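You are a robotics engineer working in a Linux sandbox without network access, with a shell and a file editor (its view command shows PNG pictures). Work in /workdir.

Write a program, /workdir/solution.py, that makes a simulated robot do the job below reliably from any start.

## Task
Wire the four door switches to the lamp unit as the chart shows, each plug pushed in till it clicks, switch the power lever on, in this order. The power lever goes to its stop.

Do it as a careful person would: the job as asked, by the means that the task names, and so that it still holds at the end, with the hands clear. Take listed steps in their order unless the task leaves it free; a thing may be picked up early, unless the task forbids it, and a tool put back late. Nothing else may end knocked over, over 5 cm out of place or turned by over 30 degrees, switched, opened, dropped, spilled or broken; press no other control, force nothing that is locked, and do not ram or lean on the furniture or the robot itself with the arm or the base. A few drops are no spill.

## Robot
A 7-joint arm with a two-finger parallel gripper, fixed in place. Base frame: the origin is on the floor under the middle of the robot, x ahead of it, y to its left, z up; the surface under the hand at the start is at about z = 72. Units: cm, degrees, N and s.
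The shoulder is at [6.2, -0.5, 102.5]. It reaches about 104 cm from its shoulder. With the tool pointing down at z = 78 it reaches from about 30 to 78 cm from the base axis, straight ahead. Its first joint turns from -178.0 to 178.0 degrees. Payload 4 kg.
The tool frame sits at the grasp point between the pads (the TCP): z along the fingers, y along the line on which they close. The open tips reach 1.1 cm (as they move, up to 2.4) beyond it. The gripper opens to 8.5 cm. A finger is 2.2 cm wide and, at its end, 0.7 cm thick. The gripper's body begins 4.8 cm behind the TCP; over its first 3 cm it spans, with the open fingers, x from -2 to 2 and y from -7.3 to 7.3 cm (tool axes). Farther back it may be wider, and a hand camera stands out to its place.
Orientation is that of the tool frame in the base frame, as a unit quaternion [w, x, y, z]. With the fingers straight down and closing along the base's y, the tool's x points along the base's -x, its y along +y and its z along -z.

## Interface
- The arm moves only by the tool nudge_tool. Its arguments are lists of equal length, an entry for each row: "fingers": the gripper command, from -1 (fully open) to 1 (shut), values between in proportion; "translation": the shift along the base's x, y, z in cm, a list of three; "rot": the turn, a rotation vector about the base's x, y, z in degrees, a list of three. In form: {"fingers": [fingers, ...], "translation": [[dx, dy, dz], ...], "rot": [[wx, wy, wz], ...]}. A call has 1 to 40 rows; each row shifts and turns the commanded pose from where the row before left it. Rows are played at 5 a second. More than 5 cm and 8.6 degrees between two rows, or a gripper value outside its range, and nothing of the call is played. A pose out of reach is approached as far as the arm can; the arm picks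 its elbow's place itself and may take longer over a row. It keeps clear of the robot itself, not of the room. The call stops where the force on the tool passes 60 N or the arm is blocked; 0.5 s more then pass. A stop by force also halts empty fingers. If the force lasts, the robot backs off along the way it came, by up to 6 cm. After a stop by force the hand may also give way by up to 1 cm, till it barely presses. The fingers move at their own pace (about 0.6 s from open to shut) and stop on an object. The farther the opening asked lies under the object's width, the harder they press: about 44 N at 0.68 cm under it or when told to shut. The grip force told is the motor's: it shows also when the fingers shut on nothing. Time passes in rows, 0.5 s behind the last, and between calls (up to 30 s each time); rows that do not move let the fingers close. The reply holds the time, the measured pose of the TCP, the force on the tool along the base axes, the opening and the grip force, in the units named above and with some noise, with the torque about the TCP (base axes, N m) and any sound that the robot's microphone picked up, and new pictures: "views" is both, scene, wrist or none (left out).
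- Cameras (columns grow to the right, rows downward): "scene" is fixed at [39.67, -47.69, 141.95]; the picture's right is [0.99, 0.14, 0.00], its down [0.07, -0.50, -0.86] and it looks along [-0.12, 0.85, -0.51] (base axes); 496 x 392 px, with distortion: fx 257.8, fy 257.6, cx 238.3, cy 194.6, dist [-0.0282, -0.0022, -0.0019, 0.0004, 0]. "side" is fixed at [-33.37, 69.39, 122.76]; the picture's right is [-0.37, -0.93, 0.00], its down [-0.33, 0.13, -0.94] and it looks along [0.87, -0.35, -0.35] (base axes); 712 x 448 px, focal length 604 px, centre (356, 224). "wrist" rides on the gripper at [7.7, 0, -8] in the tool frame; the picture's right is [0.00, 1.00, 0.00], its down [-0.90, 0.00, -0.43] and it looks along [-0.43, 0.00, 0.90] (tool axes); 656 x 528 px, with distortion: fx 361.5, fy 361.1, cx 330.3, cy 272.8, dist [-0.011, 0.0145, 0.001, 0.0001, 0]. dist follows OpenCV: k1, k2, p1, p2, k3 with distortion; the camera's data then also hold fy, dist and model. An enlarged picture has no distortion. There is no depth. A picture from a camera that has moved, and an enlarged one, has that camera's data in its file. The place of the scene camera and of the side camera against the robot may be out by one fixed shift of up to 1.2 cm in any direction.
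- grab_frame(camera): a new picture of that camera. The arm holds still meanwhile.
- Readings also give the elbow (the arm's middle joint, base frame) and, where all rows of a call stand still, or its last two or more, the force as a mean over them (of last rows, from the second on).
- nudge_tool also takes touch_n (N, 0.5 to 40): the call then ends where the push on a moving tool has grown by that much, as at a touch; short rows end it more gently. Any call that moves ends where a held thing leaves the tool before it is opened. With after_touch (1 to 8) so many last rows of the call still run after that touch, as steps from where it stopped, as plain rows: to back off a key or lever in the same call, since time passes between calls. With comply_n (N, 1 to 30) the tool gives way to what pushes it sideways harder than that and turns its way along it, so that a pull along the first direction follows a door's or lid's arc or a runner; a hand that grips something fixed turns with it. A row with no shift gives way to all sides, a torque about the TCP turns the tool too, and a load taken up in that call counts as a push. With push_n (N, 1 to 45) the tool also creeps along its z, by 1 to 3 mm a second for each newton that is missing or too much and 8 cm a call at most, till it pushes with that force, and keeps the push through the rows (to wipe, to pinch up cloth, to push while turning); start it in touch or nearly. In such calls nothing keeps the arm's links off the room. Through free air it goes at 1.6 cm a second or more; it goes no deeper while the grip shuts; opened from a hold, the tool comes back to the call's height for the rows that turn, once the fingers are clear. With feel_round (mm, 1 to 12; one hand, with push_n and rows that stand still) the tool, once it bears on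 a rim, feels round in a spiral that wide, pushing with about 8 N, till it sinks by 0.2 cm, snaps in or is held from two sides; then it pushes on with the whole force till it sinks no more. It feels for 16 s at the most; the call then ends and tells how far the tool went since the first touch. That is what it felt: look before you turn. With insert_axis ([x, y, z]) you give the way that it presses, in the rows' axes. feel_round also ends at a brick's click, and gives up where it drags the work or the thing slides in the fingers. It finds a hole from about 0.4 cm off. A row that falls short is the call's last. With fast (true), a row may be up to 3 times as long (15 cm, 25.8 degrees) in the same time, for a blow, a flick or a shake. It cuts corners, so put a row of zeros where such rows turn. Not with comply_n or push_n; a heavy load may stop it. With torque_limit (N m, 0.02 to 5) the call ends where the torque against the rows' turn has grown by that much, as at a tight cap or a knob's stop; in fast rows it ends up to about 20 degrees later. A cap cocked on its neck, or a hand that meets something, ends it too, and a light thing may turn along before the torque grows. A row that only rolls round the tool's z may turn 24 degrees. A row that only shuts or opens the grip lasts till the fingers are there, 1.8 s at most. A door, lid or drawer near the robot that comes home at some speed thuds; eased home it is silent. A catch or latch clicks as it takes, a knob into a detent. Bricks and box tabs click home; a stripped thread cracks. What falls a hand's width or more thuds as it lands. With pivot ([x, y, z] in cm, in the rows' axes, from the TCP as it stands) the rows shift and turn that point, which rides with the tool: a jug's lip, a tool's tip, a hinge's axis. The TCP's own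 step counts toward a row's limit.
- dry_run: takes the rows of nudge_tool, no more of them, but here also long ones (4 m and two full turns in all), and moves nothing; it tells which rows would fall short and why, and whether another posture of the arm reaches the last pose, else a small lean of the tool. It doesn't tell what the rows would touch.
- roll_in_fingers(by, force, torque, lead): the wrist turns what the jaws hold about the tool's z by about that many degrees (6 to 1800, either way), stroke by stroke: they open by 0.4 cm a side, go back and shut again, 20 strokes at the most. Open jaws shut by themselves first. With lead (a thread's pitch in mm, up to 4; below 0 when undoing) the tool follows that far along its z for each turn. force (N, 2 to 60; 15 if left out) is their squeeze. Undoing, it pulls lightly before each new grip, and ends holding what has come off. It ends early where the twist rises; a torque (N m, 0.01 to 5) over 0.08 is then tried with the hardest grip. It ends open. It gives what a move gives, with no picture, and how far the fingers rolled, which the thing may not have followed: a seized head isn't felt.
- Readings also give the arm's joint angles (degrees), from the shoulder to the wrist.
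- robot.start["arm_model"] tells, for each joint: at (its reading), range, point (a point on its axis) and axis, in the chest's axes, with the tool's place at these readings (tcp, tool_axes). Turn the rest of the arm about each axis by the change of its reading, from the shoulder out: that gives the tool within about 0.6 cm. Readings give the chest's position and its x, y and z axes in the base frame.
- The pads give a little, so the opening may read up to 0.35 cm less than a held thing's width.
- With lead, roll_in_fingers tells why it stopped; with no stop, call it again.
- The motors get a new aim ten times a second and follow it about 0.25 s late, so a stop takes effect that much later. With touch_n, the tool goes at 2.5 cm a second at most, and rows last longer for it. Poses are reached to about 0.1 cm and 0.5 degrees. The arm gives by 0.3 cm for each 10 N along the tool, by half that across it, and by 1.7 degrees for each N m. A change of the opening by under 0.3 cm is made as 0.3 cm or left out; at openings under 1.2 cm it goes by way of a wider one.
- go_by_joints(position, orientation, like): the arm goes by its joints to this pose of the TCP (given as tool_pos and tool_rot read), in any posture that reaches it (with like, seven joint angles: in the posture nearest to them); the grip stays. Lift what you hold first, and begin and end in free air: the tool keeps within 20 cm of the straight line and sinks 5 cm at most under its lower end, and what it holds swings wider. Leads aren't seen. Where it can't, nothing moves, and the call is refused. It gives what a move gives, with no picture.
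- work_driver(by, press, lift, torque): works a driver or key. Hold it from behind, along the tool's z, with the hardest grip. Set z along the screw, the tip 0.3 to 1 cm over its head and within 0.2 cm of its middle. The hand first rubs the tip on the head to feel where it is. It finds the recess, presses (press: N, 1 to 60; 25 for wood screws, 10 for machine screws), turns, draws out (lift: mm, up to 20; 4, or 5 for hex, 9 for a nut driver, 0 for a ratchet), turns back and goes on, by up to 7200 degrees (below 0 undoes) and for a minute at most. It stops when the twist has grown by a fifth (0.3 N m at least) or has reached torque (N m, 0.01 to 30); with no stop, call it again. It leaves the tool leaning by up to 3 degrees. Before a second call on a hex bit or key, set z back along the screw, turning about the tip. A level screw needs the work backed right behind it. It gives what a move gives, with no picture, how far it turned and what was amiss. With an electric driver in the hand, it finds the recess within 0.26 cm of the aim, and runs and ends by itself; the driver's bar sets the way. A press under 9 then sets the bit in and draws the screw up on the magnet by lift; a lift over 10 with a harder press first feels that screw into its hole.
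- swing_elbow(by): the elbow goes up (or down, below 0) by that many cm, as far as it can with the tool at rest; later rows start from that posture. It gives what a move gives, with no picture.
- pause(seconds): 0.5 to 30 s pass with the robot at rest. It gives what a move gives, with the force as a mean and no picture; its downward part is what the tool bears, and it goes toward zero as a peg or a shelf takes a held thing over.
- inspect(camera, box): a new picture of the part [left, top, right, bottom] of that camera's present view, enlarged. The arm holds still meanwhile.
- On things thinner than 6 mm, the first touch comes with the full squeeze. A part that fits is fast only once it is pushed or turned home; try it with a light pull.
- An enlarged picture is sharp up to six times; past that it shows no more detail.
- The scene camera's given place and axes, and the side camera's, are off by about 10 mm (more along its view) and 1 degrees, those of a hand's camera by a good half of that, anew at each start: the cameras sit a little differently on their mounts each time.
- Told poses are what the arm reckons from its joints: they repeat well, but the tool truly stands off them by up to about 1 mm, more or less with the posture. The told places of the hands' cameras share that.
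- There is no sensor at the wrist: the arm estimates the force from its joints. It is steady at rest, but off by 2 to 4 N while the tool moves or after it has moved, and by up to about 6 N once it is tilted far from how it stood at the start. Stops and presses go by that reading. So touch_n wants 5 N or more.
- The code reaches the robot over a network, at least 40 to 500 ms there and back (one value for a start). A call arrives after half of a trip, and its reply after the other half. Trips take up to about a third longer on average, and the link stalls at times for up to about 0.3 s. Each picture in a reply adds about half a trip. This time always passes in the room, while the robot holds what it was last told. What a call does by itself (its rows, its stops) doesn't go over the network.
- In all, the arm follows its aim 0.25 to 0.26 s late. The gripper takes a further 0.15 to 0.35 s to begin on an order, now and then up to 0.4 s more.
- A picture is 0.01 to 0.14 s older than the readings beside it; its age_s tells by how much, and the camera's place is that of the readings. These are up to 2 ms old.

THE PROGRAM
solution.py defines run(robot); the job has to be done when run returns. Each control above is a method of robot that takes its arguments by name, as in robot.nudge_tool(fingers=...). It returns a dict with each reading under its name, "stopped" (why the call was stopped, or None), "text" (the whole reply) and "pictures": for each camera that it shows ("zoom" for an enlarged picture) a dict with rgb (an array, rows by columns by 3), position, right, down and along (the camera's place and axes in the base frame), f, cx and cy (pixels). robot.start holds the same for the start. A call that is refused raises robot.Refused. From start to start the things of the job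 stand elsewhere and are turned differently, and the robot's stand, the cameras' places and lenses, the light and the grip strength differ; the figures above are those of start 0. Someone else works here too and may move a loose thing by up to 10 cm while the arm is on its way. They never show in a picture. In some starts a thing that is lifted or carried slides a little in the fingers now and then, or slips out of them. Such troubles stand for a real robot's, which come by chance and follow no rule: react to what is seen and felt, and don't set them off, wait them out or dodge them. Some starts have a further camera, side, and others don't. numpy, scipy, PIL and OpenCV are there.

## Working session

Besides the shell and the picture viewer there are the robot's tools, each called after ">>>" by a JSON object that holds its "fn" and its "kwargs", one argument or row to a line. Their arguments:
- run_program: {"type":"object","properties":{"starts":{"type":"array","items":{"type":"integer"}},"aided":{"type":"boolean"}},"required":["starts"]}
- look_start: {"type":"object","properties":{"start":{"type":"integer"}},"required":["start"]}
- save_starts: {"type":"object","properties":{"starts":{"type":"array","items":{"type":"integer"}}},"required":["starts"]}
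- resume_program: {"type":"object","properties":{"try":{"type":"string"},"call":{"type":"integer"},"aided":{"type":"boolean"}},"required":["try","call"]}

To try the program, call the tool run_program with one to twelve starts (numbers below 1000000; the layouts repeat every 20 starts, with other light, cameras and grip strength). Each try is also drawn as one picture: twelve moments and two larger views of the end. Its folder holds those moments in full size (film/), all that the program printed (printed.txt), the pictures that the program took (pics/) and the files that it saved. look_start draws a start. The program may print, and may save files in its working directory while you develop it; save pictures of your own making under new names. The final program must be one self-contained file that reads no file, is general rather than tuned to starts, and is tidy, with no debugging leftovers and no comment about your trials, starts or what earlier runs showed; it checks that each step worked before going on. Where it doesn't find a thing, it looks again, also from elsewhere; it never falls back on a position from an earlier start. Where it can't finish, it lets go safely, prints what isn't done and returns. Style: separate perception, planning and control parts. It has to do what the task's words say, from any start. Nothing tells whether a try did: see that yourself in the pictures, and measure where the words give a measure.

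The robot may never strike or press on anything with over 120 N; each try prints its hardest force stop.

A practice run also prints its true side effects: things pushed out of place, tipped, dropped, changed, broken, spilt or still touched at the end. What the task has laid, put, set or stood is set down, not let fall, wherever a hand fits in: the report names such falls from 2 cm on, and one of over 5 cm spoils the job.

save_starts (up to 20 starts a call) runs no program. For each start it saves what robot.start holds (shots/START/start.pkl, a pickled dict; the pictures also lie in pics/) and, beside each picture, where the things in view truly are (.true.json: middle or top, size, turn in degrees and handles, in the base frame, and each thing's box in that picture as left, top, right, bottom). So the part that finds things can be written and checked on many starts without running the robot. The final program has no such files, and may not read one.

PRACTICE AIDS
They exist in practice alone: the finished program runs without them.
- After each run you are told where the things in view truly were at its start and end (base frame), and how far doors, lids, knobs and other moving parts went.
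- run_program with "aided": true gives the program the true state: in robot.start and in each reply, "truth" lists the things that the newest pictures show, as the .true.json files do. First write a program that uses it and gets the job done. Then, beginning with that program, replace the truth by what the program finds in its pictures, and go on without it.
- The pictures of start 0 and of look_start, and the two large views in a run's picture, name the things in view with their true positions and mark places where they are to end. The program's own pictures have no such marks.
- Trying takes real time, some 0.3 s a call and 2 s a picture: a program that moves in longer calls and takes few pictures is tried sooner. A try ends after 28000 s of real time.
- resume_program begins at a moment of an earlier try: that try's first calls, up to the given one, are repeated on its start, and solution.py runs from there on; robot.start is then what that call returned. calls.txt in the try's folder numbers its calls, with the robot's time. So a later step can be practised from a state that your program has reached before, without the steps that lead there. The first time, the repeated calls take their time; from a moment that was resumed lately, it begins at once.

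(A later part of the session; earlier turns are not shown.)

```bash
cd /workdir; for r in runs/014* runs/015*; do echo $r; grep -v "^  " $r/log.txt | grep -v "beside_plug\|lower_onto\|plan_grasp" | cut -c1-200; done
```

```text
runs/014_start21
= calibrate [, 0.01] 
= search [Plug([  5.55 -15.48   0.65] y-124 p0.0 m0.97), Plug([  8.1  -11.73   0.65] y-124 p0.0 m0.95)] | true w[  8.04 -11.68   0.53] -125/90h1.3 w[  5.42 -15.43   0.53] -125/90h1.3
> plug_in  white Plug([  8.1  -11.73   0.65] y-124 p0.0 m0.95) [door, 2] Grasp(Pose([  7.51 -11.33   2.71] y-124 p10) o3.0)
= refine_plug Plug([  8.18 -11.73   0.65] y-125 p0.0 m0.98) | true w[  8.04 -11.68   0.53] -125/90h1.3 w[  5.42 -15.43   0.53] -125/90h1.3
= pick Hold([-0.33 -0.    2.12] p10.2) | true w[  8.11 -11.6    0.63] -126/90h1.3 w[  5.42 -15.43   0.53] -125/90h1.3
= check_hold Hold([-0.26 -0.    2.03] p12.5) | true w[  8.11 -11.6    0.63] -126/90h1.3 w[  5.42 -15.43   0.53] -125/90h1.3
> carry  Hold([-0.33 -0.    2.12] p10.2) [-20.  -9.   0.] -0.00
= carry True 
= check_hold Hold([-0.47  0.    2.29] p10.2) | true w[-20.04  -9.1    3.53] 0/89h1.3 w[  5.1  -15.79   0.53] -95/90h1.3
= push_home True 
= plug_in True | true w[-20.11  -1.25   4.13] 0/90h1.4 w[  5.11 -15.77   0.53] -97/90h1.3
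= search [Plug([  5.25 -15.63   0.65] y-96 p0.0 m0.97)] | true w[-20.11  -1.25   4.13] 0/90h1.4 w[  5.11 -15.77   0.53] -97/90h1.3
> plug_in  white Plug([  5.25 -15.63   0.65] y-96 p0.0 m0.97) [lamp, 0] Grasp(Pose([  4.54 -15.56   2.71] y-96 p10) o3.0)
= refine_plug Plug([  5.22 -15.74   0.65] y-98 p0.0 m0.98) | true w[-20.11  -1.25   4.13] 0/90h1.4 w[  5.11 -15.77   0.53] -97/90h1.3
= pick Hold([-0.27 -0.    2.19] p10.4) | true w[-20.11  -1.25   4.13] 0/90h1.4 w[  5.11 -15.76   0.63] -98/90h1.3
= check_hold Hold([-0.17 -0.    2.06] p11.9) | true w[-20.11  -1.25   4.13] 0/90h1.4 w[  5.11 -15.76   0.63] -98/90h1.3
> carry  Hold([-0.27 -0.    2.19] p10.4) [-6. -9.  0.] 0.00
= carry True 
= check_hold Hold([-0.38  0.    2.51] p7.4) | true w[-20.11  -1.25   4.13] 0/90h1.4 w[-5.97 -9.02  3.33] 0/93h1.6
= push_home False 
= push_home False 
> lay_out  white Hold([-0.27 -0.    2.19] p10.4) Plug([  5.25 -15.63   0.65] y-96 p0.0 m0.97)
> carry  Hold([-0.27 -0.    2.19] p10.4) [11.6 -8.   0. ] -75.00
= carry False 
> put_down  white Hold([-0.27 -0.    2.19] p10.4)
= put_down None | true w[-20.11  -1.25   4.13] 0/90h1.4 w[-6.34 -9.78  0.83] -15/90h1.8
= lay_out None | true w[-20.11  -1.25   4.13] 0/90h1.4 w[-6.34 -9.78  0.83] -15/90h1.8
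= plug_in False | true w[-20.11  -1.25   4.13] 0/90h1.4 w[-6.34 -9.78  0.83] -15/90h1.8
= search [Plug([-6.15 -9.63  0.65] y-16 p0.0 m0.98)] | true w[-20.11  -1.25   4.13] 0/90h1.4 w[-6.34 -9.78  0.83] -15/90h1.8
> plug_in  white Plug([-6.15 -9.63  0.65] y-16 p0.0 m0.98) [lamp, 0] Grasp(Pose([ -6.34 -10.32   2.71] y-16 p10) o3.0)
= refine_plug Plug([-6.2  -9.59  0.65] y-16 p0.0 m0.97) | true w[-20.11  -1.25   4.13] 0/90h1.4 w[-6.34 -9.78  0.83] -15/90h1.8
= pick Hold([-0.28  0.    2.58] p10.0) | true w[-20.11  -1.25   4.13] 0/90h1.4 w[-6.26 -9.71  0.73] -15/90h1.5
= check_hold Hold([-0.04 -0.    2.27] p12.6) | true w[-20.11  -1.25   4.13] 0/90h1.4 w[-6.26 -9.71  0.73] -15/90h1.5
> carry  Hold([-0.28  0.    2.58] p10.0) [-6. -9.  0.] 0.00
= carry True 
= check_hold Hold([-0.24 -0.    2.56] p11.1) | true w[-20.11  -1.25   4.13] 0/90h1.4 w[-6.24 -9.73  3.53] 1/90h1.6
= push_home False 
= push_home False 
> lay_out  white Hold([-0.28  0.    2.58] p10.0) Plug([-6.15 -9.63  0.65] y-16 p0.0 m0.98)
> carry  Hold([-0.28  0.    2.58] p10.0) [11.6 -8.   0. ] -75.00
= carry False 
> put_down  white Hold([-0.28  0.    2.58] p10.0)
= put_down None | true w[-20.11  -1.25   4.13] 0/90h1.4 w[-5.7  -9.43  0.83] -15/90h1.7
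= lay_out None | true w[-20.11  -1.25   4.13] 0/90h1.4 w[-5.7  -9.43  0.83] -15/90h1.7
= plug_in False | true w[-20.11  -1.25   4.13] 0/90h1.4 w[-5.7  -9.43  0.83] -15/90h1.7
= search [Plug([-5.55 -9.33  0.65] y-16 p0.0 m0.98)] | true w[-20.11  -1.25   4.13] 0/90h1.4 w[-5.7  -9.43  0.83] -15/90h1.7
> plug_in  white Plug([-5.55 -9.33  0.65] y-16 p0.0 m0.98) [lamp, 0] Grasp(Pose([ -5.74 -10.02   2.71] y-16 p10) o3.0)
= refine_plug Plug([-5.6  -9.26  0.65] y-16 p0.0 m0.98) | true w[-20.11  -1.25   4.13] 0/90h1.4 w[-5.7  -9.43  0.83] -15/90h1.7
= pick Hold([-0.28 -0.    2.65] p9.8) | true w[-20.11  -1.25   4.13] 0/90h1.4 w[-5.76 -9.36  0.73] -14/90h1.6
= check_hold Hold([-0.37  0.    2.74] p10.2) | true w[-20.11  -1.25   4.13] 0/90h1.4 w[-5.76 -9.36  0.73] -14/90h1.6
> carry  Hold([-0.28 -0.    2.65] p9.8) [-6. -9.  0.] 0.00
= carry True 
= check_hold Hold([-0.09 -0.    2.33] p11.7) | true w[-20.11  -1.25   4.13] 0/90h1.4 w[-5.75 -9.38  3.53] 1/90h1.5
= push_home False 
= push_home False 
> lay_out  white Hold([-0.28 -0.    2.65] p9.8) Plug([-5.55 -9.33  0.65] y-16 p0.0 m0.98)
> carry  Hold([-0.28 -0.    2.65] p9.8) [11.6 -8.   0. ] -75.00
= carry False 
> put_down  white Hold([-0.28 -0.    2.65] p9.8)
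= put_down None | true w[-20.11  -1.25   4.13] 0/90h1.4 w[-5.72 -9.85  0.83] -17/90h1.7
= lay_out None | true w[-20.11  -1.25   4.13] 0/90h1.4 w[-5.72 -9.85  0.83] -17/90h1.7
= plug_in False | true w[-20.11  -1.25   4.13] 0/90h1.4 w[-5.72 -9.85  0.83] -17/90h1.7
= search [Plug([-5.7  -9.78  0.65] y-16 p0.0 m0.98)] | true w[-20.11  -1.25   4.13] 0/90h1.4 w[-5.72 -9.85  0.83] -17/90h1.7
> plug_in  white Plug([-5.7  -9.78  0.65] y-16 p0.0 m0.98) [lamp, 0] Grasp(Pose([ -5.89 -10.47   2.71] y-16 p10) o3.0)
= refine_plug Plug([-5.62 -9.72  0.65] y-18 p0.0 m0.97) | true w[-20.11  -1.25   4.13] 0/90h1.4 w[-5.72 -9.85  0.83] -17/90h1.7
= pick Hold([-0.31 -0.    2.64] p10.0) | true w[-20.11  -1.25   4.13] 0/90h1.4 w[-5.86 -9.85  0.73] -17/90h1.6
= check_hold Hold([-0.09 -0.    2.29] p12.3) | true w[-20.11  -1.25   4.13] 0/90h1.4 w[-5.79 -9.92  0.73] -17/90h1.6
> carry  Hold([-0.31 -0.    2.64] p10.0) [-6. -9.  0.] 0.00
= carry True 
= check_hold Hold([-0.45  0.    2.73] p10.0) | true w[-20.11  -1.25   4.13] 0/90h1.4 w[-5.73 -9.8   3.53] 2/90h1.6
= push_home False 
= push_home False 
> lay_out  white Hold([-0.31 -0.    2.64] p10.0) Plug([-5.7  -9.78  0.65] y-16 p0.0 m0.98)
> carry  Hold([-0.31 -0.    2.64] p10.0) [11.6 -8.   0. ] -75.00
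= carry False 
> put_down  white Hold([-0.31 -0.    2.64] p10.0)
= put_down None | true w[-20.11  -1.25   4.13] 0/90h1.4 w[-5.88 -9.42  0.83] -19/90h1.8
= lay_out None | true w[-20.11  -1.25   4.13] 0/90h1.4 w[-5.88 -9.42  0.83] -19/90h1.8
= plug_in False | true w[-20.11  -1.25   4.13] 0/90h1.4 w[-5.88 -9.42  0.83] -19/90h1.8
= search [Plug([-5.7  -9.33  0.65] y-20 p0.0 m0.97)] | true w[-20.11  -1.25   4.13] 0/90h1.4 w[-5.88 -9.42  0.83] -19/90h1.8
> plug_in  white Plug([-5.7  -9.33  0.65] y-20 p0.0 m0.97) [lamp, 0] Grasp(Pose([ -5.94 -10.     2.71] y-20 p10) o3.0)
= refine_plug Plug([-5.7  -9.27  0.65] y-20 p0.0 m0.97) | true w[-20.11  -1.25   4.13] 0/90h1.4 w[-5.88 -9.42  0.83] -19/90h1.8
= pick Hold([-0.32 -0.    2.69] p9.8) | true w[-20.11  -1.25   4.13] 0/90h1.4 w[-5.86 -9.42  0.73] -17/90h1.7
= check_hold Hold([-0.46  0.    2.82] p9.8) | true w[-20.11  -1.25   4.13] 0/90h1.4 w[-5.86 -9.42  0.73] -17/90h1.7
> carry  Hold([-0.32 -0.    2.69] p9.8) [-6. -9.  0.] 0.00
= carry True 
= check_hold Hold([-0.31 -0.    2.7 ] p10.9) | true w[-20.11  -1.25   4.13] 0/90h1.4 w[-5.81 -9.45  3.53] 2/90h1.7
= push_home False 
= push_home False 
> lay_out  white Hold([-0.32 -0.    2.69] p9.8) Plug([-5.7  -9.33  0.65] y-20 p0.0 m0.97)
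> carry  Hold([-0.32 -0.    2.69] p9.8) [11.6 -8.   0. ] -75.00
= carry False 
> put_down  white Hold([-0.32 -0.    2.69] p9.8)
= put_down None | true w[-20.11  -1.25   4.13] 0/90h1.4 w[-5.86 -9.28  0.83] -17/90h1.8
= lay_out None | true w[-20.11  -1.25   4.13] 0/90h1.4 w[-5.86 -9.28  0.83] -17/90h1.8
= plug_in False | true w[-20.11  -1.25   4.13] 0/90h1.4 w[-5.86 -9.28  0.83] -17/90h1.8
= search [Plug([-5.85 -9.18  0.65] y-16 p0.0 m0.97)] | true w[-20.11  -1.25   4.13] 0/90h1.4 w[-5.86 -9.28  0.83] -17/90h1.8
> plug_in  white Plug([-5.85 -9.18  0.65] y-16 p0.0 m0.97) [lamp, 0] Grasp(Pose([-6.04 -9.87  2.71] y-16 p10) o3.0)
= refine_plug Plug([-5.75 -9.11  0.65] y-19 p0.0 m0.98) | true w[-20.11  -1.25   4.13] 0/90h1.4 w[-5.86 -9.28  0.83] -17/90h1.8
= pick Hold([-0.35  0.    2.52] p9.7) | true w[-20.11  -1.25   4.13] 0/90h1.4 w[-5.86 -9.28  0.73] -17/90h1.6
= check_hold Hold([-0.43  0.    2.6 ] p9.7) | true w[-20.11  -1.25   4.13] 0/90h1.4 w[-5.86 -9.28  0.73] -17/90h1.6
> carry  Hold([-0.35  0.    2.52] p9.7) [-6. -9.  0.] 0.00
= carry True 
= check_hold Hold([-0.53  0.    2.73] p9.7) | true w[-20.11  -1.25   4.13] 0/90h1.4 w[-5.82 -9.31  3.63] 1/90h1.6
= push_home False 
= push_home False 
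> lay_out  white Hold([-0.35  0.    2.52] p9.7) Plug([-5.85 -9.18  0.65] y-16 p0.0 m0.97)
> carry  Hold([-0.35  0.    2.52] p9.7) [11.6 -8.   0. ] -75.00
= carry False 
> put_down  white Hold([-0.35  0.    2.52] p9.7)
= put_down None | true w[-20.11  -1.25   4.13] 0/90h1.4 w[-6.27 -9.47  0.83] -23/90h1.8
= lay_out None | true w[-20.11  -1.25   4.13] 0/90h1.4 w[-6.27 -9.47  0.83] -23/90h1.8
= plug_in False | true w[-20.11  -1.25   4.13] 0/90h1.4 w[-6.27 -9.47  0.83] -23/90h1.8
= search [Plug([-6.15 -9.48  0.65] y-24 p0.0 m0.97)] | true w[-20.11  -1.25   4.13] 0/90h1.4 w[-6.27 -9.47  0.83] -23/90h1.8
> plug_in  white Plug([-6.15 -9.48  0.65] y-24 p0.0 m0.97) [lamp, 0] Grasp(Pose([ -6.44 -10.13   2.71] y-24 p10) o3.0)
= refine_plug Plug([-6.18 -9.33  0.65] y-24 p0.0 m0.97) | true w[-20.11  -1.25   4.13] 0/90h1.4 w[-6.27 -9.47  0.83] -23/90h1.8
= pick Hold([-0.39 -0.    2.63] p10.1) | true w[-20.11  -1.25   4.13] 0/90h1.4 w[-6.41 -9.47  0.73] -23/90h1.5
= check_hold Hold([-0.12 -0.    2.3 ] p13.1) | true w[-20.11  -1.25   4.13] 0/90h1.4 w[-6.41 -9.47  0.73] -23/90h1.5
> carry  Hold([-0.39 -0.    2.63] p10.1) [-6. -9.  0.] 0.00
= carry True 
= check_hold Hold([-0.47  0.    2.86] p10.9) | true w[-20.11  -1.25   4.13] 0/90h1.4 w[-6.31 -9.52  3.53] 1/90h1.6
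= push_home True 
= plug_in True | true w[-20.11  -1.25   4.13] 0/90h1.4 w[-6.03 -1.32  4.13] 1/88h1.5
> change_elbow 
= change_elbow None 
= search [Plug([-32.25  -9.33   0.65] y72 p0.0 m0.90), Plug([-30.9   -4.98   0.65] y72 p0.0 m0.89)] | true r[-32.41  -9.33   0.53] 72/90h1.3 r[-31.    -4.94   0.53] 72/90h1.3
> plug_in  red Plug([-30.9   -4.98   0.65] y72 p0.0 m0.89) [lamp, 3] Grasp(Pose([-29.62  -5.39   2.77] y72 p25) o2.3)
= refine_plug Plug([-30.92  -4.92   0.65] y72 p0.0 m0.96) | true r[-32.41  -9.33   0.53] 72/90h1.3 r[-31.    -4.94   0.53] 72/90h1.3
= pick Hold([-0.35 -0.    2.45] p24.9) | true r[-32.41  -9.33   0.53] 72/90h1.3 r[-31.    -4.94   0.63] 72/90h1.3
= check_hold Hold([-0.32 -0.    2.42] p26.4) | true r[-32.41  -9.33   0.53] 72/90h1.3 r[-31.    -4.94   0.63] 72/90h1.3
> carry  Hold([-0.35 -0.    2.45] p24.9) [ 6. -9.  0.] 0.00
= carry True 
= check_hold Hold([-0.84  0.    2.94] p21.9) | true r[-26.46 -11.43   0.53] 74/90h1.3 r[ 6.05 -9.02  3.53] 0/90h1.3
= push_home True 
= plug_in True | true r[-23.49 -11.83   0.53] 76/90h1.3 r[ 5.83 -1.31  4.13] -1/88h1.5
= search [Plug([-23.4  -11.88   0.65] y76 p0.0 m0.90)] | true r[-23.49 -11.83   0.53] 76/90h1.3 r[ 5.83 -1.31  4.13] -1/88h1.5
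> plug_in  red Plug([-23.4  -11.88   0.65] y76 p0.0 m0.90) [door, 1] Grasp(Pose([-22.7  -12.05   2.71] y76 p10) o3.0)
= refine_plug Plug([-23.43 -11.81   0.65] y76 p0.0 m0.96) | true r[-23.49 -11.83   0.53] 76/90h1.3 r[ 5.83 -1.31  4.13] -1/88h1.5
= pick Hold([-0.34  0.    2.13] p10.2) | true r[-23.56 -11.76   0.63] 76/90h1.4 r[ 5.83 -1.31  4.13] -1/88h1.5
= check_hold Hold([-0.38  0.    2.12] p12.1) | true r[-23.56 -11.76   0.63] 76/90h1.4 r[ 5.83 -1.31  4.13] -1/88h1.5
> carry  Hold([-0.34  0.    2.13] p10.2) [-24.  -9.   0.] -0.00
= carry True 
= check_hold Hold([-0.72  0.    2.42] p8.7) | true r[-24.    -8.96   3.53] 0/90h1.4 r[ 5.83 -1.31  4.13] -1/89h1.4
= push_home True 
= plug_in True | true r[-24.14  -1.32   4.13] 0/90h1.4 r[ 5.83 -1.31  4.13] -1/89h1.4
= search [Plug([-33.6   15.87   0.65] y-24 p0.0 m0.84), Plug([-37.8   17.82   0.65] y-20 p0.0 m0.79)] | true y[-37.9   17.74   0.53] -24/90h1.3 y[-33.66  15.91   0.53] -24/90h1.3
> plug_in  yellow Plug([-33.6   15.87   0.65] y-24 p0.0 m0.84) [lamp, 2] Grasp(Pose([-33.89  15.22   2.71] y-24 p10) o3.0)
= refine_plug Plug([-33.5   15.96   0.65] y-24 p0.0 m0.96) | true y[-37.9   17.74   0.53] -24/90h1.3 y[-33.66  15.91   0.53] -24/90h1.3
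= pick Hold([-0.35 -0.    2.19] p10.1) | true y[-37.9   17.74   0.53] -24/90h1.3 y[-33.59  15.84   0.63] -24/90h1.3
= check_hold Hold([-0.14 -0.    1.92] p13.5) | true y[-37.9   17.74   0.53] -24/90h1.3 y[-33.59  15.84   0.63] -24/90h1.3
> carry  Hold([-0.35 -0.    2.19] p10.1) [ 2. -9.  0.] 0.00
= carry True 
= check_hold Hold([-0.4   0.    2.22] p10.1) | true y[-27.06  -2.93   0.53] 52/90h1.3 y[ 1.95 -9.02  3.43] 0/90h1.3
= push_home True 
= plug_in True | true y[-23.39  -4.77   0.53] 52/90h1.3 y[ 1.88 -1.31  4.13] 0/90h1.4
= search [Plug([-23.4   -4.53   0.65] y52 p0.0 m0.71)] | true y[-23.39  -4.77   0.53] 52/90h1.3 y[ 1.88 -1.31  4.13] 0/90h1.4
= plan_drag Drag([-19.98  -7.28   0.  ] y-123 by [-3.86 -4.6   0.  ]) 
> drag  yellow Drag([-19.98  -7.28   0.  ] y-123 by [-3.86 -4.6   0.  ])
= locate_cord None | true y[-23.39  -4.77   0.53] 52/90h1.3 y[ 1.88 -1.31  4.13] 0/90h1.4
= drag None | true y[-23.39  -4.77   0.53] 52/90h1.3 y[ 1.88 -1.31  4.13] 0/90h1.4
= search [Plug([-23.4   -4.68   0.65] y48 p0.0 m0.63)] | true y[-23.39  -4.77   0.53] 52/90h1.3 y[ 1.88 -1.31  4.13] 0/90h1.4
= plan_drag Drag([-17.33  -8.84   0.  ] y-118 by [-0. -6.  0.]) 
> drag  yellow Drag([-17.33  -8.84   0.  ] y-118 by [-0. -6.  0.])
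= locate_cord None | true y[-23.39  -4.77   0.53] 52/90h1.3 y[ 1.88 -1.31  4.13] 0/90h1.4
= drag None | true y[-23.39  -4.77   0.53] 52/90h1.3 y[ 1.88 -1.31  4.13] 0/90h1.4
= search [Plug([-23.4   -4.68   0.65] y48 p0.0 m0.62)] | true y[-23.39  -4.77   0.53] 52/90h1.3 y[ 1.88 -1.31  4.13] 0/90h1.4
= plan_drag Drag([-14.6  -10.08   0.  ] y-116 by [ 3.86 -4.6   0.  ]) 
> drag  yellow Drag([-14.6  -10.08   0.  ] y-116 by [ 3.86 -4.6   0.  ])
= locate_cord [[-14.6  -10.08   0.  ], -116.25] | true y[-23.39  -4.77   0.53] 52/90h1.3 y[ 1.88 -1.31  4.13] 0/90h1.4
= drag None | true y[-18.66  -8.39   0.53] 41/90h1.3 y[ 1.88 -1.31  4.13] 0/90h1.4
= search [Plug([-18.6   -8.28   0.65] y40 p0.0 m0.91)] | true y[-18.66  -8.39   0.53] 41/90h1.3 y[ 1.88 -1.31  4.13] 0/90h1.4
> plug_in  yellow Plug([-18.6   -8.28   0.65] y40 p0.0 m0.91) [door, 3] Grasp(Pose([-18.14  -8.83   2.71] y40 p10) o3.0)
= refine_plug Plug([-18.58  -8.3    0.65] y41 p0.0 m0.97) | true y[-18.66  -8.39   0.53] 41/90h1.3 y[ 1.88 -1.31  4.13] 0/90h1.4
= pick Hold([-0.33 -0.    2.51] p10.0) | true y[-18.66  -8.25   0.63] 41/90h1.3 y[ 1.88 -1.31  4.13] 0/90h1.4
= check_hold Hold([-0.5   0.    2.64] p11.1) | true y[-18.66  -8.25   0.63] 41/90h1.3 y[ 1.88 -1.31  4.13] 0/90h1.4
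> carry  Hold([-0.33 -0.    2.51] p10.0) [-16.  -9.   0.] -0.00
= carry True 
= check_hold Hold([-0.75  0.    2.9 ] p10.0) | true y[-15.93  -8.96   3.43] 1/90h1.3 y[ 1.88 -1.31  4.13] 0/90h1.4
= push_home True 
= plug_in True | true y[-16.08  -1.32   4.13] 0/90h1.4 y[ 1.88 -1.31  4.13] 0/90h1.4
= search [Plug([12.6  18.42  0.65] y-12 p0.0 m0.93), Plug([ 7.95 19.32  0.65] y-8 p0.0 m0.92)] | true g[ 7.91 19.28  0.53] -11/90h1.3 g[12.43 18.43  0.53] -11/90h1.3
< truncated lines 184-196 >
...ug([12.55 18.51  0.65] y-10 p0.0 m0.60) | true g[13.31 18.99  1.83] -30/90h1.3 g[12.44 18.43  0.53] -10/90h1.3
= pick None | true g[13.31 18.99  1.83] -30/90h1.3 g[12.44 18.43  0.53] -10/90h1.3
= plug_in False | true g[13.31 18.99  1.83] -30/90h1.3 g[12.44 18.43  0.53] -10/90h1.3
= search [Plug([13.5  19.77  0.65] y-28 p0.0 m0.98), Plug([12.6  18.42  0.65] y-12 p0.0 m0.89)] | true g[13.31 18.99  1.83] -30/90h1.3 g[12.44 18.43  0.53] -10/90h1.3
> plug_in  green Plug([12.6  18.42  0.65] y-12 p0.0 m0.89) [door, 0] Grasp(Pose([12.49 17.91  2.65] y-12 p5) o3.0)
= refine_plug Plug([12.55 18.46  0.65] y-10 p0.0 m0.60) | true g[13.31 18.99  1.83] -30/90h1.3 g[12.44 18.43  0.53] -10/90h1.3
= pick None | true g[13.31 18.99  1.83] -30/90h1.3 g[12.44 18.43  0.53] -10/90h1.3
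= plug_in False | true g[13.31 18.99  1.83] -30/90h1.3 g[12.44 18.43  0.53] -10/90h1.3
= search [Plug([14.55 19.62  0.65] y-32 p0.0 m0.99), Plug([12.6  18.42  0.65] y-12 p0.0 m0.90)] | true g[13.31 18.99  1.83] -30/90h1.3 g[12.44 18.43  0.53] -10/90h1.3
= plan_drag Drag([11.87 14.1   0.  ] y-178 by [-3.94 -0.69  0.  ]) 
> drag  green Drag([11.87 14.1   0.  ] y-178 by [-3.94 -0.69  0.  ])
= locate_cord [[11.97 14.1   0.  ], -181.00] | true g[13.31 18.99  1.83] -30/90h1.3 g[12.44 18.43  0.53] -10/90h1.3
= drag None | true g[ 8.93 18.65  1.83] -15/90h1.3 g[ 8.13 17.71  0.53] -3/90h1.3
= search [Plug([ 9.75 19.17  0.65] y-16 p0.0 m0.99), Plug([ 8.25 17.67  0.65] y0 p0.0 m0.89)] | true g[ 8.93 18.65  1.83] -15/90h1.3 g[ 8.13 17.71  0.53] -3/90h1.3
= plan_drag Drag([ 8.13 13.28  0.  ] y-176 by [-3.46 -2.    0.  ]) 
> drag  green Drag([ 8.13 13.28  0.  ] y-176 by [-3.46 -2.    0.  ])
= locate_cord [[ 8.18 13.28  0.  ], -173.50] | true g[ 8.93 18.65  1.83] -15/90h1.3 g[ 8.13 17.71  0.53] -3/90h1.3
= drag None | true g[ 4.55 16.79  0.63] -1/86h1.6 g[ 2.89 15.36  0.53] 24/90h1.3
= search [Plug([ 3.15 15.42  0.65] y24 p0.0 m0.97), Plug([ 4.65 16.92  0.65] y0 p0.0 m0.96)] | true g[ 4.55 16.79  0.63] -1/86h1.6 g[ 2.89 15.36  0.53] 24/90h1.3
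= plan_drag Drag([10.46  9.25  0.  ] y-105 by [15.76  2.78  0.  ]) 
> drag  green Drag([10.46  9.25  0.  ] y-105 by [15.76  2.78  0.  ])
> change_elbow 
= change_elbow None 
= locate_cord [[10.43  9.15  0.  ], -105.25] | true g[ 4.55 16.79  0.63] -1/86h1.6 g[ 2.89 15.36  0.53] 24/90h1.3
= drag None | true g[11.57 14.1   0.63] 57/88h1.4 g[16.13 13.74  0.63] 64/88h1.4
= search [Plug([16.35 13.77  0.65] y64 p0.0 m0.95), Plug([11.7  14.22  0.65] y56 p0.0 m0.94)] | true g[11.57 14.1   0.63] 57/88h1.4 g[16.13 13.74  0.63] 64/88h1.4
= plan_drag Drag([18.29 11.07  0.  ] y-92 by [-10.39   6.     0.  ]) 
> drag  green Drag([18.29 11.07  0.  ] y-92 by [-10.39   6.     0.  ])
= locate_cord [[18.29 11.07  0.  ], -95.49] | true g[11.57 14.1   0.63] 57/88h1.4 g[16.13 13.74  0.63] 64/88h1.4
= drag None | true g[11.57 13.95  0.63] 57/88h1.4 g[16.11 13.84  0.63] 60/90h1.3
= search [Plug([16.2  13.92  0.65] y60 p0.0 m0.93), Plug([11.85 13.92  0.65] y56 p0.0 m0.93)] | true g[11.57 13.95  0.63] 57/88h1.4 g[16.11 13.84  0.63] 60/90h1.3
= plan_drag Drag([21.48 11.36  0.  ] y-82 by [8.86 1.56 0.  ]) 
> drag  green Drag([21.48 11.36  0.  ] y-82 by [8.86 1.56 0.  ])
= locate_cord [[21.49 11.26  0.  ], -79.00] | true g[11.57 13.95  0.63] 57/88h1.4 g[16.11 13.84  0.63] 60/90h1.3
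= drag None | true g[19.92 12.23  0.63] 76/88h1.4 g[24.58 13.89  0.63] 72/89h1.3
runs/014_start26
= calibrate [, 0.01] 
= search [Plug([  4.51 -11.91   0.65] y-112 p0.0 m1.00), Plug([  2.86 -16.26   0.65] y-112 p0.0 m0.98)] | true w[  4.57 -11.96   0.56] -112/90h1.3 w[  2.87 -16.21   0.56] -112/90h1.3
> plug_in  white Plug([  4.51 -11.91   0.65] y-112 p0.0 m1.00) [door, 2] Grasp(Pose([  3.85 -11.64   2.71] y-112 p10) o3.0)
= refine_plug Plug([  4.53 -11.93   0.65] y-112 p0.0 m0.99) | true w[  4.57 -11.96   0.56] -112/90h1.3 w[  2.87 -16.21   0.56] -112/90h1.3
= pick Hold([-0.23 -0.    2.09] p9.8) | true w[  4.57 -11.96   0.66] -112/90h1.3 w[  2.87 -16.21   0.56] -112/90h1.3
= check_hold Hold([-0.14 -0.    1.87] p12.8) | true w[  4.57 -11.96   0.66] -112/90h1.3 w[  2.87 -16.21   0.56] -112/90h1.3
> carry  Hold([-0.23 -0.    2.09] p9.8) [-19.99  -9.     0.  ] -0.04
= carry True 
= check_hold Hold([-0.08 -0.    1.85] p12.8) | true w[-20.12  -9.04   3.56] 0/90h1.3 w[ -0.98 -15.61   0.56] -101/90h1.3
= push_home True 
= plug_in True | true w[-19.91  -1.19   4.16] 0/90h1.4 w[ -2.67 -15.32   0.56] -102/90h1.3
= search [Plug([ -2.69 -15.36   0.65] y-100 p0.0 m0.98)] | true w[-19.91  -1.19   4.16] 0/90h1.4 w[ -2.67 -15.32   0.56] -102/90h1.3
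> plug_in  white Plug([ -2.69 -15.36   0.65] y-100 p0.0 m0.98) [lamp, 0] Grasp(Pose([ -3.39 -15.23   2.71] y-100 p10) o3.0)
= refine_plug Plug([ -2.69 -15.39   0.65] y-102 p0.0 m0.98) | true w[-19.91  -1.19   4.16] 0/90h1.4 w[ -2.67 -15.32   0.56] -102/90h1.3
= pick Hold([-0.32 -0.    2.1 ] p10.1) | true w[-19.91  -1.19   4.16] 0/90h1.4 w[ -2.67 -15.32   0.56] -102/90h1.3
= check_hold Hold([-0.21 -0.    1.97] p11.6) | true w[-19.91  -1.19   4.16] 0/90h1.4 w[ -2.67 -15.32   0.56] -102/90h1.3
> carry  Hold([-0.32 -0.    2.1 ] p10.1) [-6. -9.  0.] 0.00
= carry True 
= check_hold Hold([-0.3   0.    2.13] p12.3) | true w[-19.91  -1.19   4.16] 0/90h1.4 w[-5.92 -8.97  3.46] -1/90h1.3
= push_home True 
= plug_in True | true w[-19.91  -1.19   4.16] 0/90h1.4 w[-5.91 -1.19  4.16] 0/90h1.4
= search [Plug([-37.04 -10.86   0.65] y56 p0.0 m0.88), Plug([-34.49  -7.11   0.65] y56 p0.0 m0.87)] | true r[-37.02 -10.76   0.56] 56/90h1.3 r[-34.47  -6.94   0.56] 56/90h1.3
> plug_in  red Plug([-34.49  -7.11   0.65] y56 p0.0 m0.87) [lamp, 3] Grasp(Pose([-33.9   -7.51   2.71] y56 p10) o3.0)
= refine_plug Plug([-34.49  -7.07   0.65] y56 p0.0 m0.93) | true r[-37.02 -10.76   0.56] 56/90h1.3 r[-34.47  -6.94   0.56] 56/90h1.3
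= pick Hold([-0.33  0.    2.14] p10.1) | true r[-37.02 -10.76   0.56] 56/90h1.3 r[-34.47  -6.94   0.66] 56/90h1.3
= check_hold Hold([-0.42  0.    2.17] p11.2) | true r[-37.02 -10.76   0.56] 56/90h1.3 r[-34.47  -6.94   0.66] 56/90h1.3
> carry  Hold([-0.33  0.    2.14] p10.1) [ 6. -9.  0.] 0.00
= carry True 
= check_hold Hold([-0.57 -0.    2.41] p10.1) | true r[-26.18 -12.41   0.56] 76/90h1.3 r[ 6.12 -8.83  3.46] 0/90h1.3
= push_home True 
= plug_in True | true r[-23.28 -12.73   0.56] 79/90h1.3 r[ 6.11 -1.19  4.16] 0/90h1.4
= search [Plug([-23.39 -12.81   0.65] y80 p0.0 m0.89)] | true r[-23.28 -12.73   0.56] 79/90h1.3 r[ 6.11 -1.19  4.16] 0/90h1.4
> plug_in  red Plug([-23.39 -12.81   0.65] y80 p0.0 m0.89) [door, 1] Grasp(Pose([-22.69 -12.93   2.71] y80 p10) o3.0)
= refine_plug Plug([-23.29 -12.88   0.65] y79 p0.0 m0.93) | true r[-23.28 -12.73   0.56] 79/90h1.3 r[ 6.11 -1.19  4.16] 0/90h1.4
= pick Hold([-0.44 -0.    2.09] p10.0) | true r[-23.35 -12.8    0.66] 79/90h1.3 r[ 6.11 -1.19  4.16] 0/90h1.4
= check_hold Hold([-0.69 -0.    2.3 ] p10.7) | true r[-23.35 -12.8    0.66] 79/90h1.3 r[ 6.11 -1.19  4.16] 0/90h1.4
> carry  Hold([-0.44 -0.    2.09] p10.0) [-23.99  -9.     0.  ] -0.04
= carry True 
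= check_hold Hold([-0.7   0.    2.29] p11.1) | true r[-24.    -8.83   3.56] 1/90h1.4 r[ 6.11 -1.19  4.16] 0/90h1.4
= push_home True 
= plug_in True | true r[-23.94  -1.26   4.16] 0/88h1.5 r[ 6.11 -1.19  4.16] 0/90h1.4
= search [Plug([-31.49  15.24   0.65] y-24 p0.0 m0.71), Plug([-35.69  17.19   0.65] y-24 p0.0 m0.69)] | true y[-35.52  17.18   0.56] -26/90h1.3 y[-31.41  15.2    0.56] -26/90h1.3
> plug_in  yellow Plug([-31.49  15.24   0.65] y-24 p0.0 m0.71) [lamp, 2] Grasp(Pose([-31.78  14.59   2.71] y-24 p10) o3.0)
= refine_plug Plug([-31.53  15.17   0.65] y-26 p0.0 m0.93) | true y[-35.52  17.18   0.56] -26/90h1.3 y[-31.41  15.2    0.56] -26/90h1.3
= pick Hold([-0.28 -0.    2.22] p9.9) | true y[-35.52  17.18   0.56] -26/90h1.3 y[-31.4   15.2    0.66] -25/90h1.3
= check_hold Hold([-0.19 -0.    2.1 ] p12.9) | true y[-35.52  17.18   0.56] -26/90h1.3 y[-31.4   15.2    0.66] -25/90h1.3
> carry  Hold([-0.28 -0.    2.22] p9.9) [ 2. -9.  0.] 0.00
= carry False 
= check_hold Hold([-0.42  0.    2.32] p10.6) | true y[-35.52  17.18   0.56] -26/90h1.3 y[-35.02  13.59   3.46] -66/90h1.4
> put_down  yellow Hold([-0.28 -0.    2.22] p9.9)
= put_down None | true y[-36.03  17.87   0.56] -21/90h1.3 y[-34.81  15.91   0.56] -26/90h1.3
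= plug_in False | true y[-36.03  17.87   0.56] -21/90h1.3 y[-34.81  15.91   0.56] -26/90h1.3
= search [Plug([-36.14  17.64   0.65] y-20 p0.0 m0.79), Plug([-35.09  15.99   0.65] y-24 p0.0 m0.79)] | true y[-36.03  17.87   0.56] -21/90h1.3 y[-34.81  15.91   0.56] -26/90h1.3
= plan_drag Drag([-36.71  11.91   0.  ] y166 by [-2.57 -3.06  0.  ]) 
> drag  yellow Drag([-36.71  11.91   0.  ] y166 by [-2.57 -3.06  0.  ])
= locate_cord [[-36.66  11.9    0.  ], 163.50] | true y[-36.03  17.87   0.56] -21/90h1.3 y[-34.81  15.91   0.56] -26/90h1.3
= drag None | true y[-36.04  17.87   0.56] -22/90h1.3 y[-34.82  15.91   0.56] -27/90h1.3
= search [Plug([-36.14  17.64   0.65] y-20 p0.0 m0.81), Plug([-35.09  15.99   0.65] y-24 p0.0 m0.80)] | true y[-36.04  17.87   0.56] -22/90h1.3 y[-34.82  15.91   0.56] -27/90h1.3
= plan_drag Drag([-38.04  -1.08   0.  ] y126 by [-0. -9.  0.]) 
> drag  yellow Drag([-38.04  -1.08   0.  ] y126 by [-0. -9.  0.])
= locate_cord [[-38.1  -1.    0. ], 129.23] | true y[-36.04  17.87   0.56] -22/90h1.3 y[-34.82  15.91   0.56] -27/90h1.3
= drag None | true y[-39.45   8.3    0.56] -16/90h1.3 y[-34.94   6.95   0.56] -11/90h1.3
= search [Plug([-35.09   6.84   0.65] y-12 p0.0 m0.87), Plug([-39.59   8.19   0.65] y-16 p0.0 m0.86)] | true y[-39.45   8.3    0.56] -16/90h1.3 y[-34.94   6.95   0.56] -11/90h1.3
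= plan_drag Drag([-35.76   2.5    0.  ] y175 by [-3.86 -4.6   0.  ]) 
> drag  yellow Drag([-35.76   2.5    0.  ] y175 by [-3.86 -4.6   0.  ])
= locate_cord [[-35.76   2.5    0.  ], 175.00] | true y[-39.45   8.3    0.56] -16/90h1.3 y[-34.94   6.95   0.56] -11/90h1.3
= drag None | true y[-39.67   5.69   0.56] -17/90h1.3 y[-36.86   2.26   0.56] -26/90h1.3
= search [Plug([-39.74   5.64   0.65] y-16 p0.0 m0.87), Plug([-37.04   2.19   0.65] y-24 p0.0 m0.87)] | true y[-39.67   5.69   0.56] -17/90h1.3 y[-36.86   2.26   0.56] -26/90h1.3
> plug_in  yellow Plug([-37.04   2.19   0.65] y-24 p0.0 m0.87) [lamp, 2] Grasp(Pose([-37.33   1.54   2.71] y-24 p10) o3.0)
= refine_plug Plug([-36.96   2.17   0.65] y-26 p0.0 m0.94) | true y[-39.67   5.69   0.56] -17/90h1.3 y[-36.86   2.26   0.56] -26/90h1.3
= pick Hold([-0.35  0.    2.09] p10.0) | true y[-39.67   5.69   0.56] -17/90h1.3 y[-36.86   2.26   0.66] -26/90h1.3
= check_hold Hold([-0.41  0.    2.14] p12.3) | true y[-39.67   5.69   0.56] -17/90h1.3 y[-36.86   2.26   0.66] -26/90h1.3
> carry  Hold([-0.35  0.    2.09] p10.0) [ 2. -9.  0.] 0.00
= carry True 
= check_hold Hold([-0.57  0.    2.39] p11.5) | true y[-28.89  -4.76   0.56] 55/90h1.3 y[ 2.16 -8.97  3.56] 0/90h1.3
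= push_home True 
= plug_in True | true y[-27.12  -5.39   0.56] 55/90h1.3 y[ 2.15 -1.19  4.16] 0/90h1.4
= search [Plug([-27.14  -5.46   0.65] y56 p0.0 m0.88)] | true y[-27.12  -5.39   0.56] 55/90h1.3 y[ 2.15 -1.19  4.16] 0/90h1.4
= plan_drag Drag([-23.49  -7.92   0.  ] y-122 by [-3.86 -4.6   0.  ]) 
> drag  yellow Drag([-23.49  -7.92   0.  ] y-122 by [-3.86 -4.6   0.  ])
= locate_cord [[-23.49  -7.92   0.  ], -119.25] | true y[-27.12  -5.39   0.56] 55/90h1.3 y[ 2.15 -1.19  4.16] 0/90h1.4
= drag None | true y[-30.09  -9.72   0.56] 69/90h1.3 y[ 2.15 -1.19  4.16] 0/90h1.4
= search [Plug([-30.14  -9.81   0.65] y68 p0.0 m0.85)] | true y[-30.09  -9.72   0.56] 69/90h1.3 y[ 2.15 -1.19  4.16] 0/90h1.4
> plug_in  yellow Plug([-30.14  -9.81   0.65] y68 p0.0 m0.85) [door, 3] Grasp(Pose([-29.48 -10.07   2.71] y68 p10) o3.0)
= refine_plug Plug([-30.1   -9.84   0.65] y70 p0.0 m0.92) | true y[-30.09  -9.72   0.56] 69/90h1.3 y[ 2.15 -1.19  4.16] 0/90h1.4
= pick Hold([-0.29  0.    2.19] p9.9) | true y[-30.02  -9.78   0.66] 70/90h1.3 y[ 2.15 -1.19  4.16] 0/90h1.4
= check_hold Hold([-0.33  0.    2.21] p11.4) | true y[-30.02  -9.78   0.66] 70/90h1.3 y[ 2.15 -1.19  4.16] 0/90h1.4
> carry  Hold([-0.29  0.    2.19] p9.9) [-15.99  -9.     0.  ] -0.04
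= carry True 
= check_hold Hold([-0.35  0.    2.27] p10.6) | true y[-16.09  -8.97   3.46] 0/90h1.3 y[ 2.08 -1.26  4.16] 0/90h1.4
= push_home True 
= plug_in True | true y[-15.95  -1.19   4.16] 0/90h1.4 y[ 2.08 -1.26  4.16] 0/90h1.4
= search [Plug([21.31 17.19  0.65] y32 p0.0 m0.91), Plug([17.41 14.94  0.65] y32 p0.0 m0.91)] | true g[17.53 14.81  0.56] 32/90h1.3 g[21.35 17.22  0.56] 32/90h1.3
> plug_in  green Plug([17.41 14.94  0.65] y32 p0.0 m0.91) [door, 0] Grasp(Pose([17.79 14.34  2.71] y32 p10) o3.0)
= refine_plug Plug([17.39 14.81  0.65] y32 p0.0 m0.98) | true g[17.53 14.81  0.56] 32/90h1.3 g[21.35 17.22  0.56] 32/90h1.3
= pick Hold([-0.32  0.    2.15] p9.9) | true g[17.47 14.75  0.66] 33/90h1.3 g[21.35 17.22  0.56] 32/90h1.3
= check_hold Hold([-0.23  0.    2.03] p12.6) | true g[17.47 14.75  0.66] 33/90h1.3 g[21.35 17.22  0.56] 32/90h1.3
> carry  Hold([-0.32  0.    2.15] p9.9) [-27.99  -9.     0.  ] -0.04
= carry True 
= check_hold Hold([-0.57  0.    2.43] p9.9) | true g[-27.83  -8.97   3.46] 0/90h1.3 g[  0.88 -11.06   0.66] -45/90h1.5
= push_home True 
= plug_in True | true g[-27.9   -1.26   4.16] 0/89h1.4 g[  0.03 -11.19   0.66] -46/90h1.4
= search [Plug([ -0.14 -11.16   0.65] y-48 p0.0 m0.95)] | true g[-27.9   -1.26   4.16] 0/89h1.4 g[  0.03 -11.19   0.66] -46/90h1.4
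> plug_in  green Plug([ -0.14 -11.16   0.65] y-48 p0.0 m0.95) [lamp, 1] Grasp(Pose([ -0.67 -11.63   2.71] y-48 p10) o3.0)
= refine_plug Plug([ -0.03 -11.19   0.65] y-47 p0.0 m0.98) | true g[-27.9   -1.26   4.16] 0/89h1.4 g[  0.03 -11.19   0.66] -46/90h1.4
= pick Hold([-0.21  0.    2.16] p9.7) | true g[-27.9   -1.26   4.16] 0/89h1.4 g[  0.09 -11.25   0.66] -47/90h1.3
= check_hold Hold([-0.18 -0.    2.12] p12.0) | true g[-27.9   -1.26   4.16] 0/89h1.4 g[  0.09 -11.25   0.66] -47/90h1.3
> carry  Hold([-0.21  0.    2.16] p9.7) [-2. -9.  0.] 0.00
= carry True 
= check_hold Hold([-0.35  0.    2.39] p10.5) | true g[-27.9   -1.26   4.16] 0/89h1.4 g[-2.02 -9.04  3.46] 0/90h1.4
= push_home True 
= plug_in True | true g[-27.9   -1.26   4.16] 0/90h1.4 g[-1.95 -1.19  4.16] 0/90h1.4
= seated_depth [-0.06, ] | true w[-19.91  -1.19   4.16] 0/90h1.4 w[-5.91 -1.19  4.16] 0/90h1.4
= seated_depth [-0.02, ] | true r[-23.94  -1.26   4.16] 0/92h1.5 r[ 6.11 -1.19  4.16] 0/90h1.4
= seated_depth [0.01, ] | true y[-15.95  -1.19   4.16] 0/90h1.4 y[ 2.08 -1.26  4.16] 0/90h1.4
= seated_depth [0.01, ] | true g[-27.9   -1.26   4.16] 0/90h1.4 g[-1.95 -1.19  4.16] 0/90h1.4
= seated_depth [-0.02, ] | true w[-19.91  -1.19   4.16] 0/90h1.4 w[-5.91 -1.19  4.16] 0/90h1.4
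= seated_depth [0.12, ] | true r[-23.94  -1.26   4.16] 0/92h1.5 r[ 6.11 -1.19  4.16] 0/90h1.4
= seated_depth [0.05, ] | true y[-15.95  -1.19   4.16] 0/90h1.4 y[ 2.08 -1.26  4.16] 0/90h1.4
= seated_depth [0.01, ] | true g[-27.9   -1.26   4.16] 0/90h1.4 g[-1.95 -1.19  4.16] 0/90h1.4
= lever_lean 0.75 
runs/015*grep: runs/015*/log.txt: No such file or directory
```

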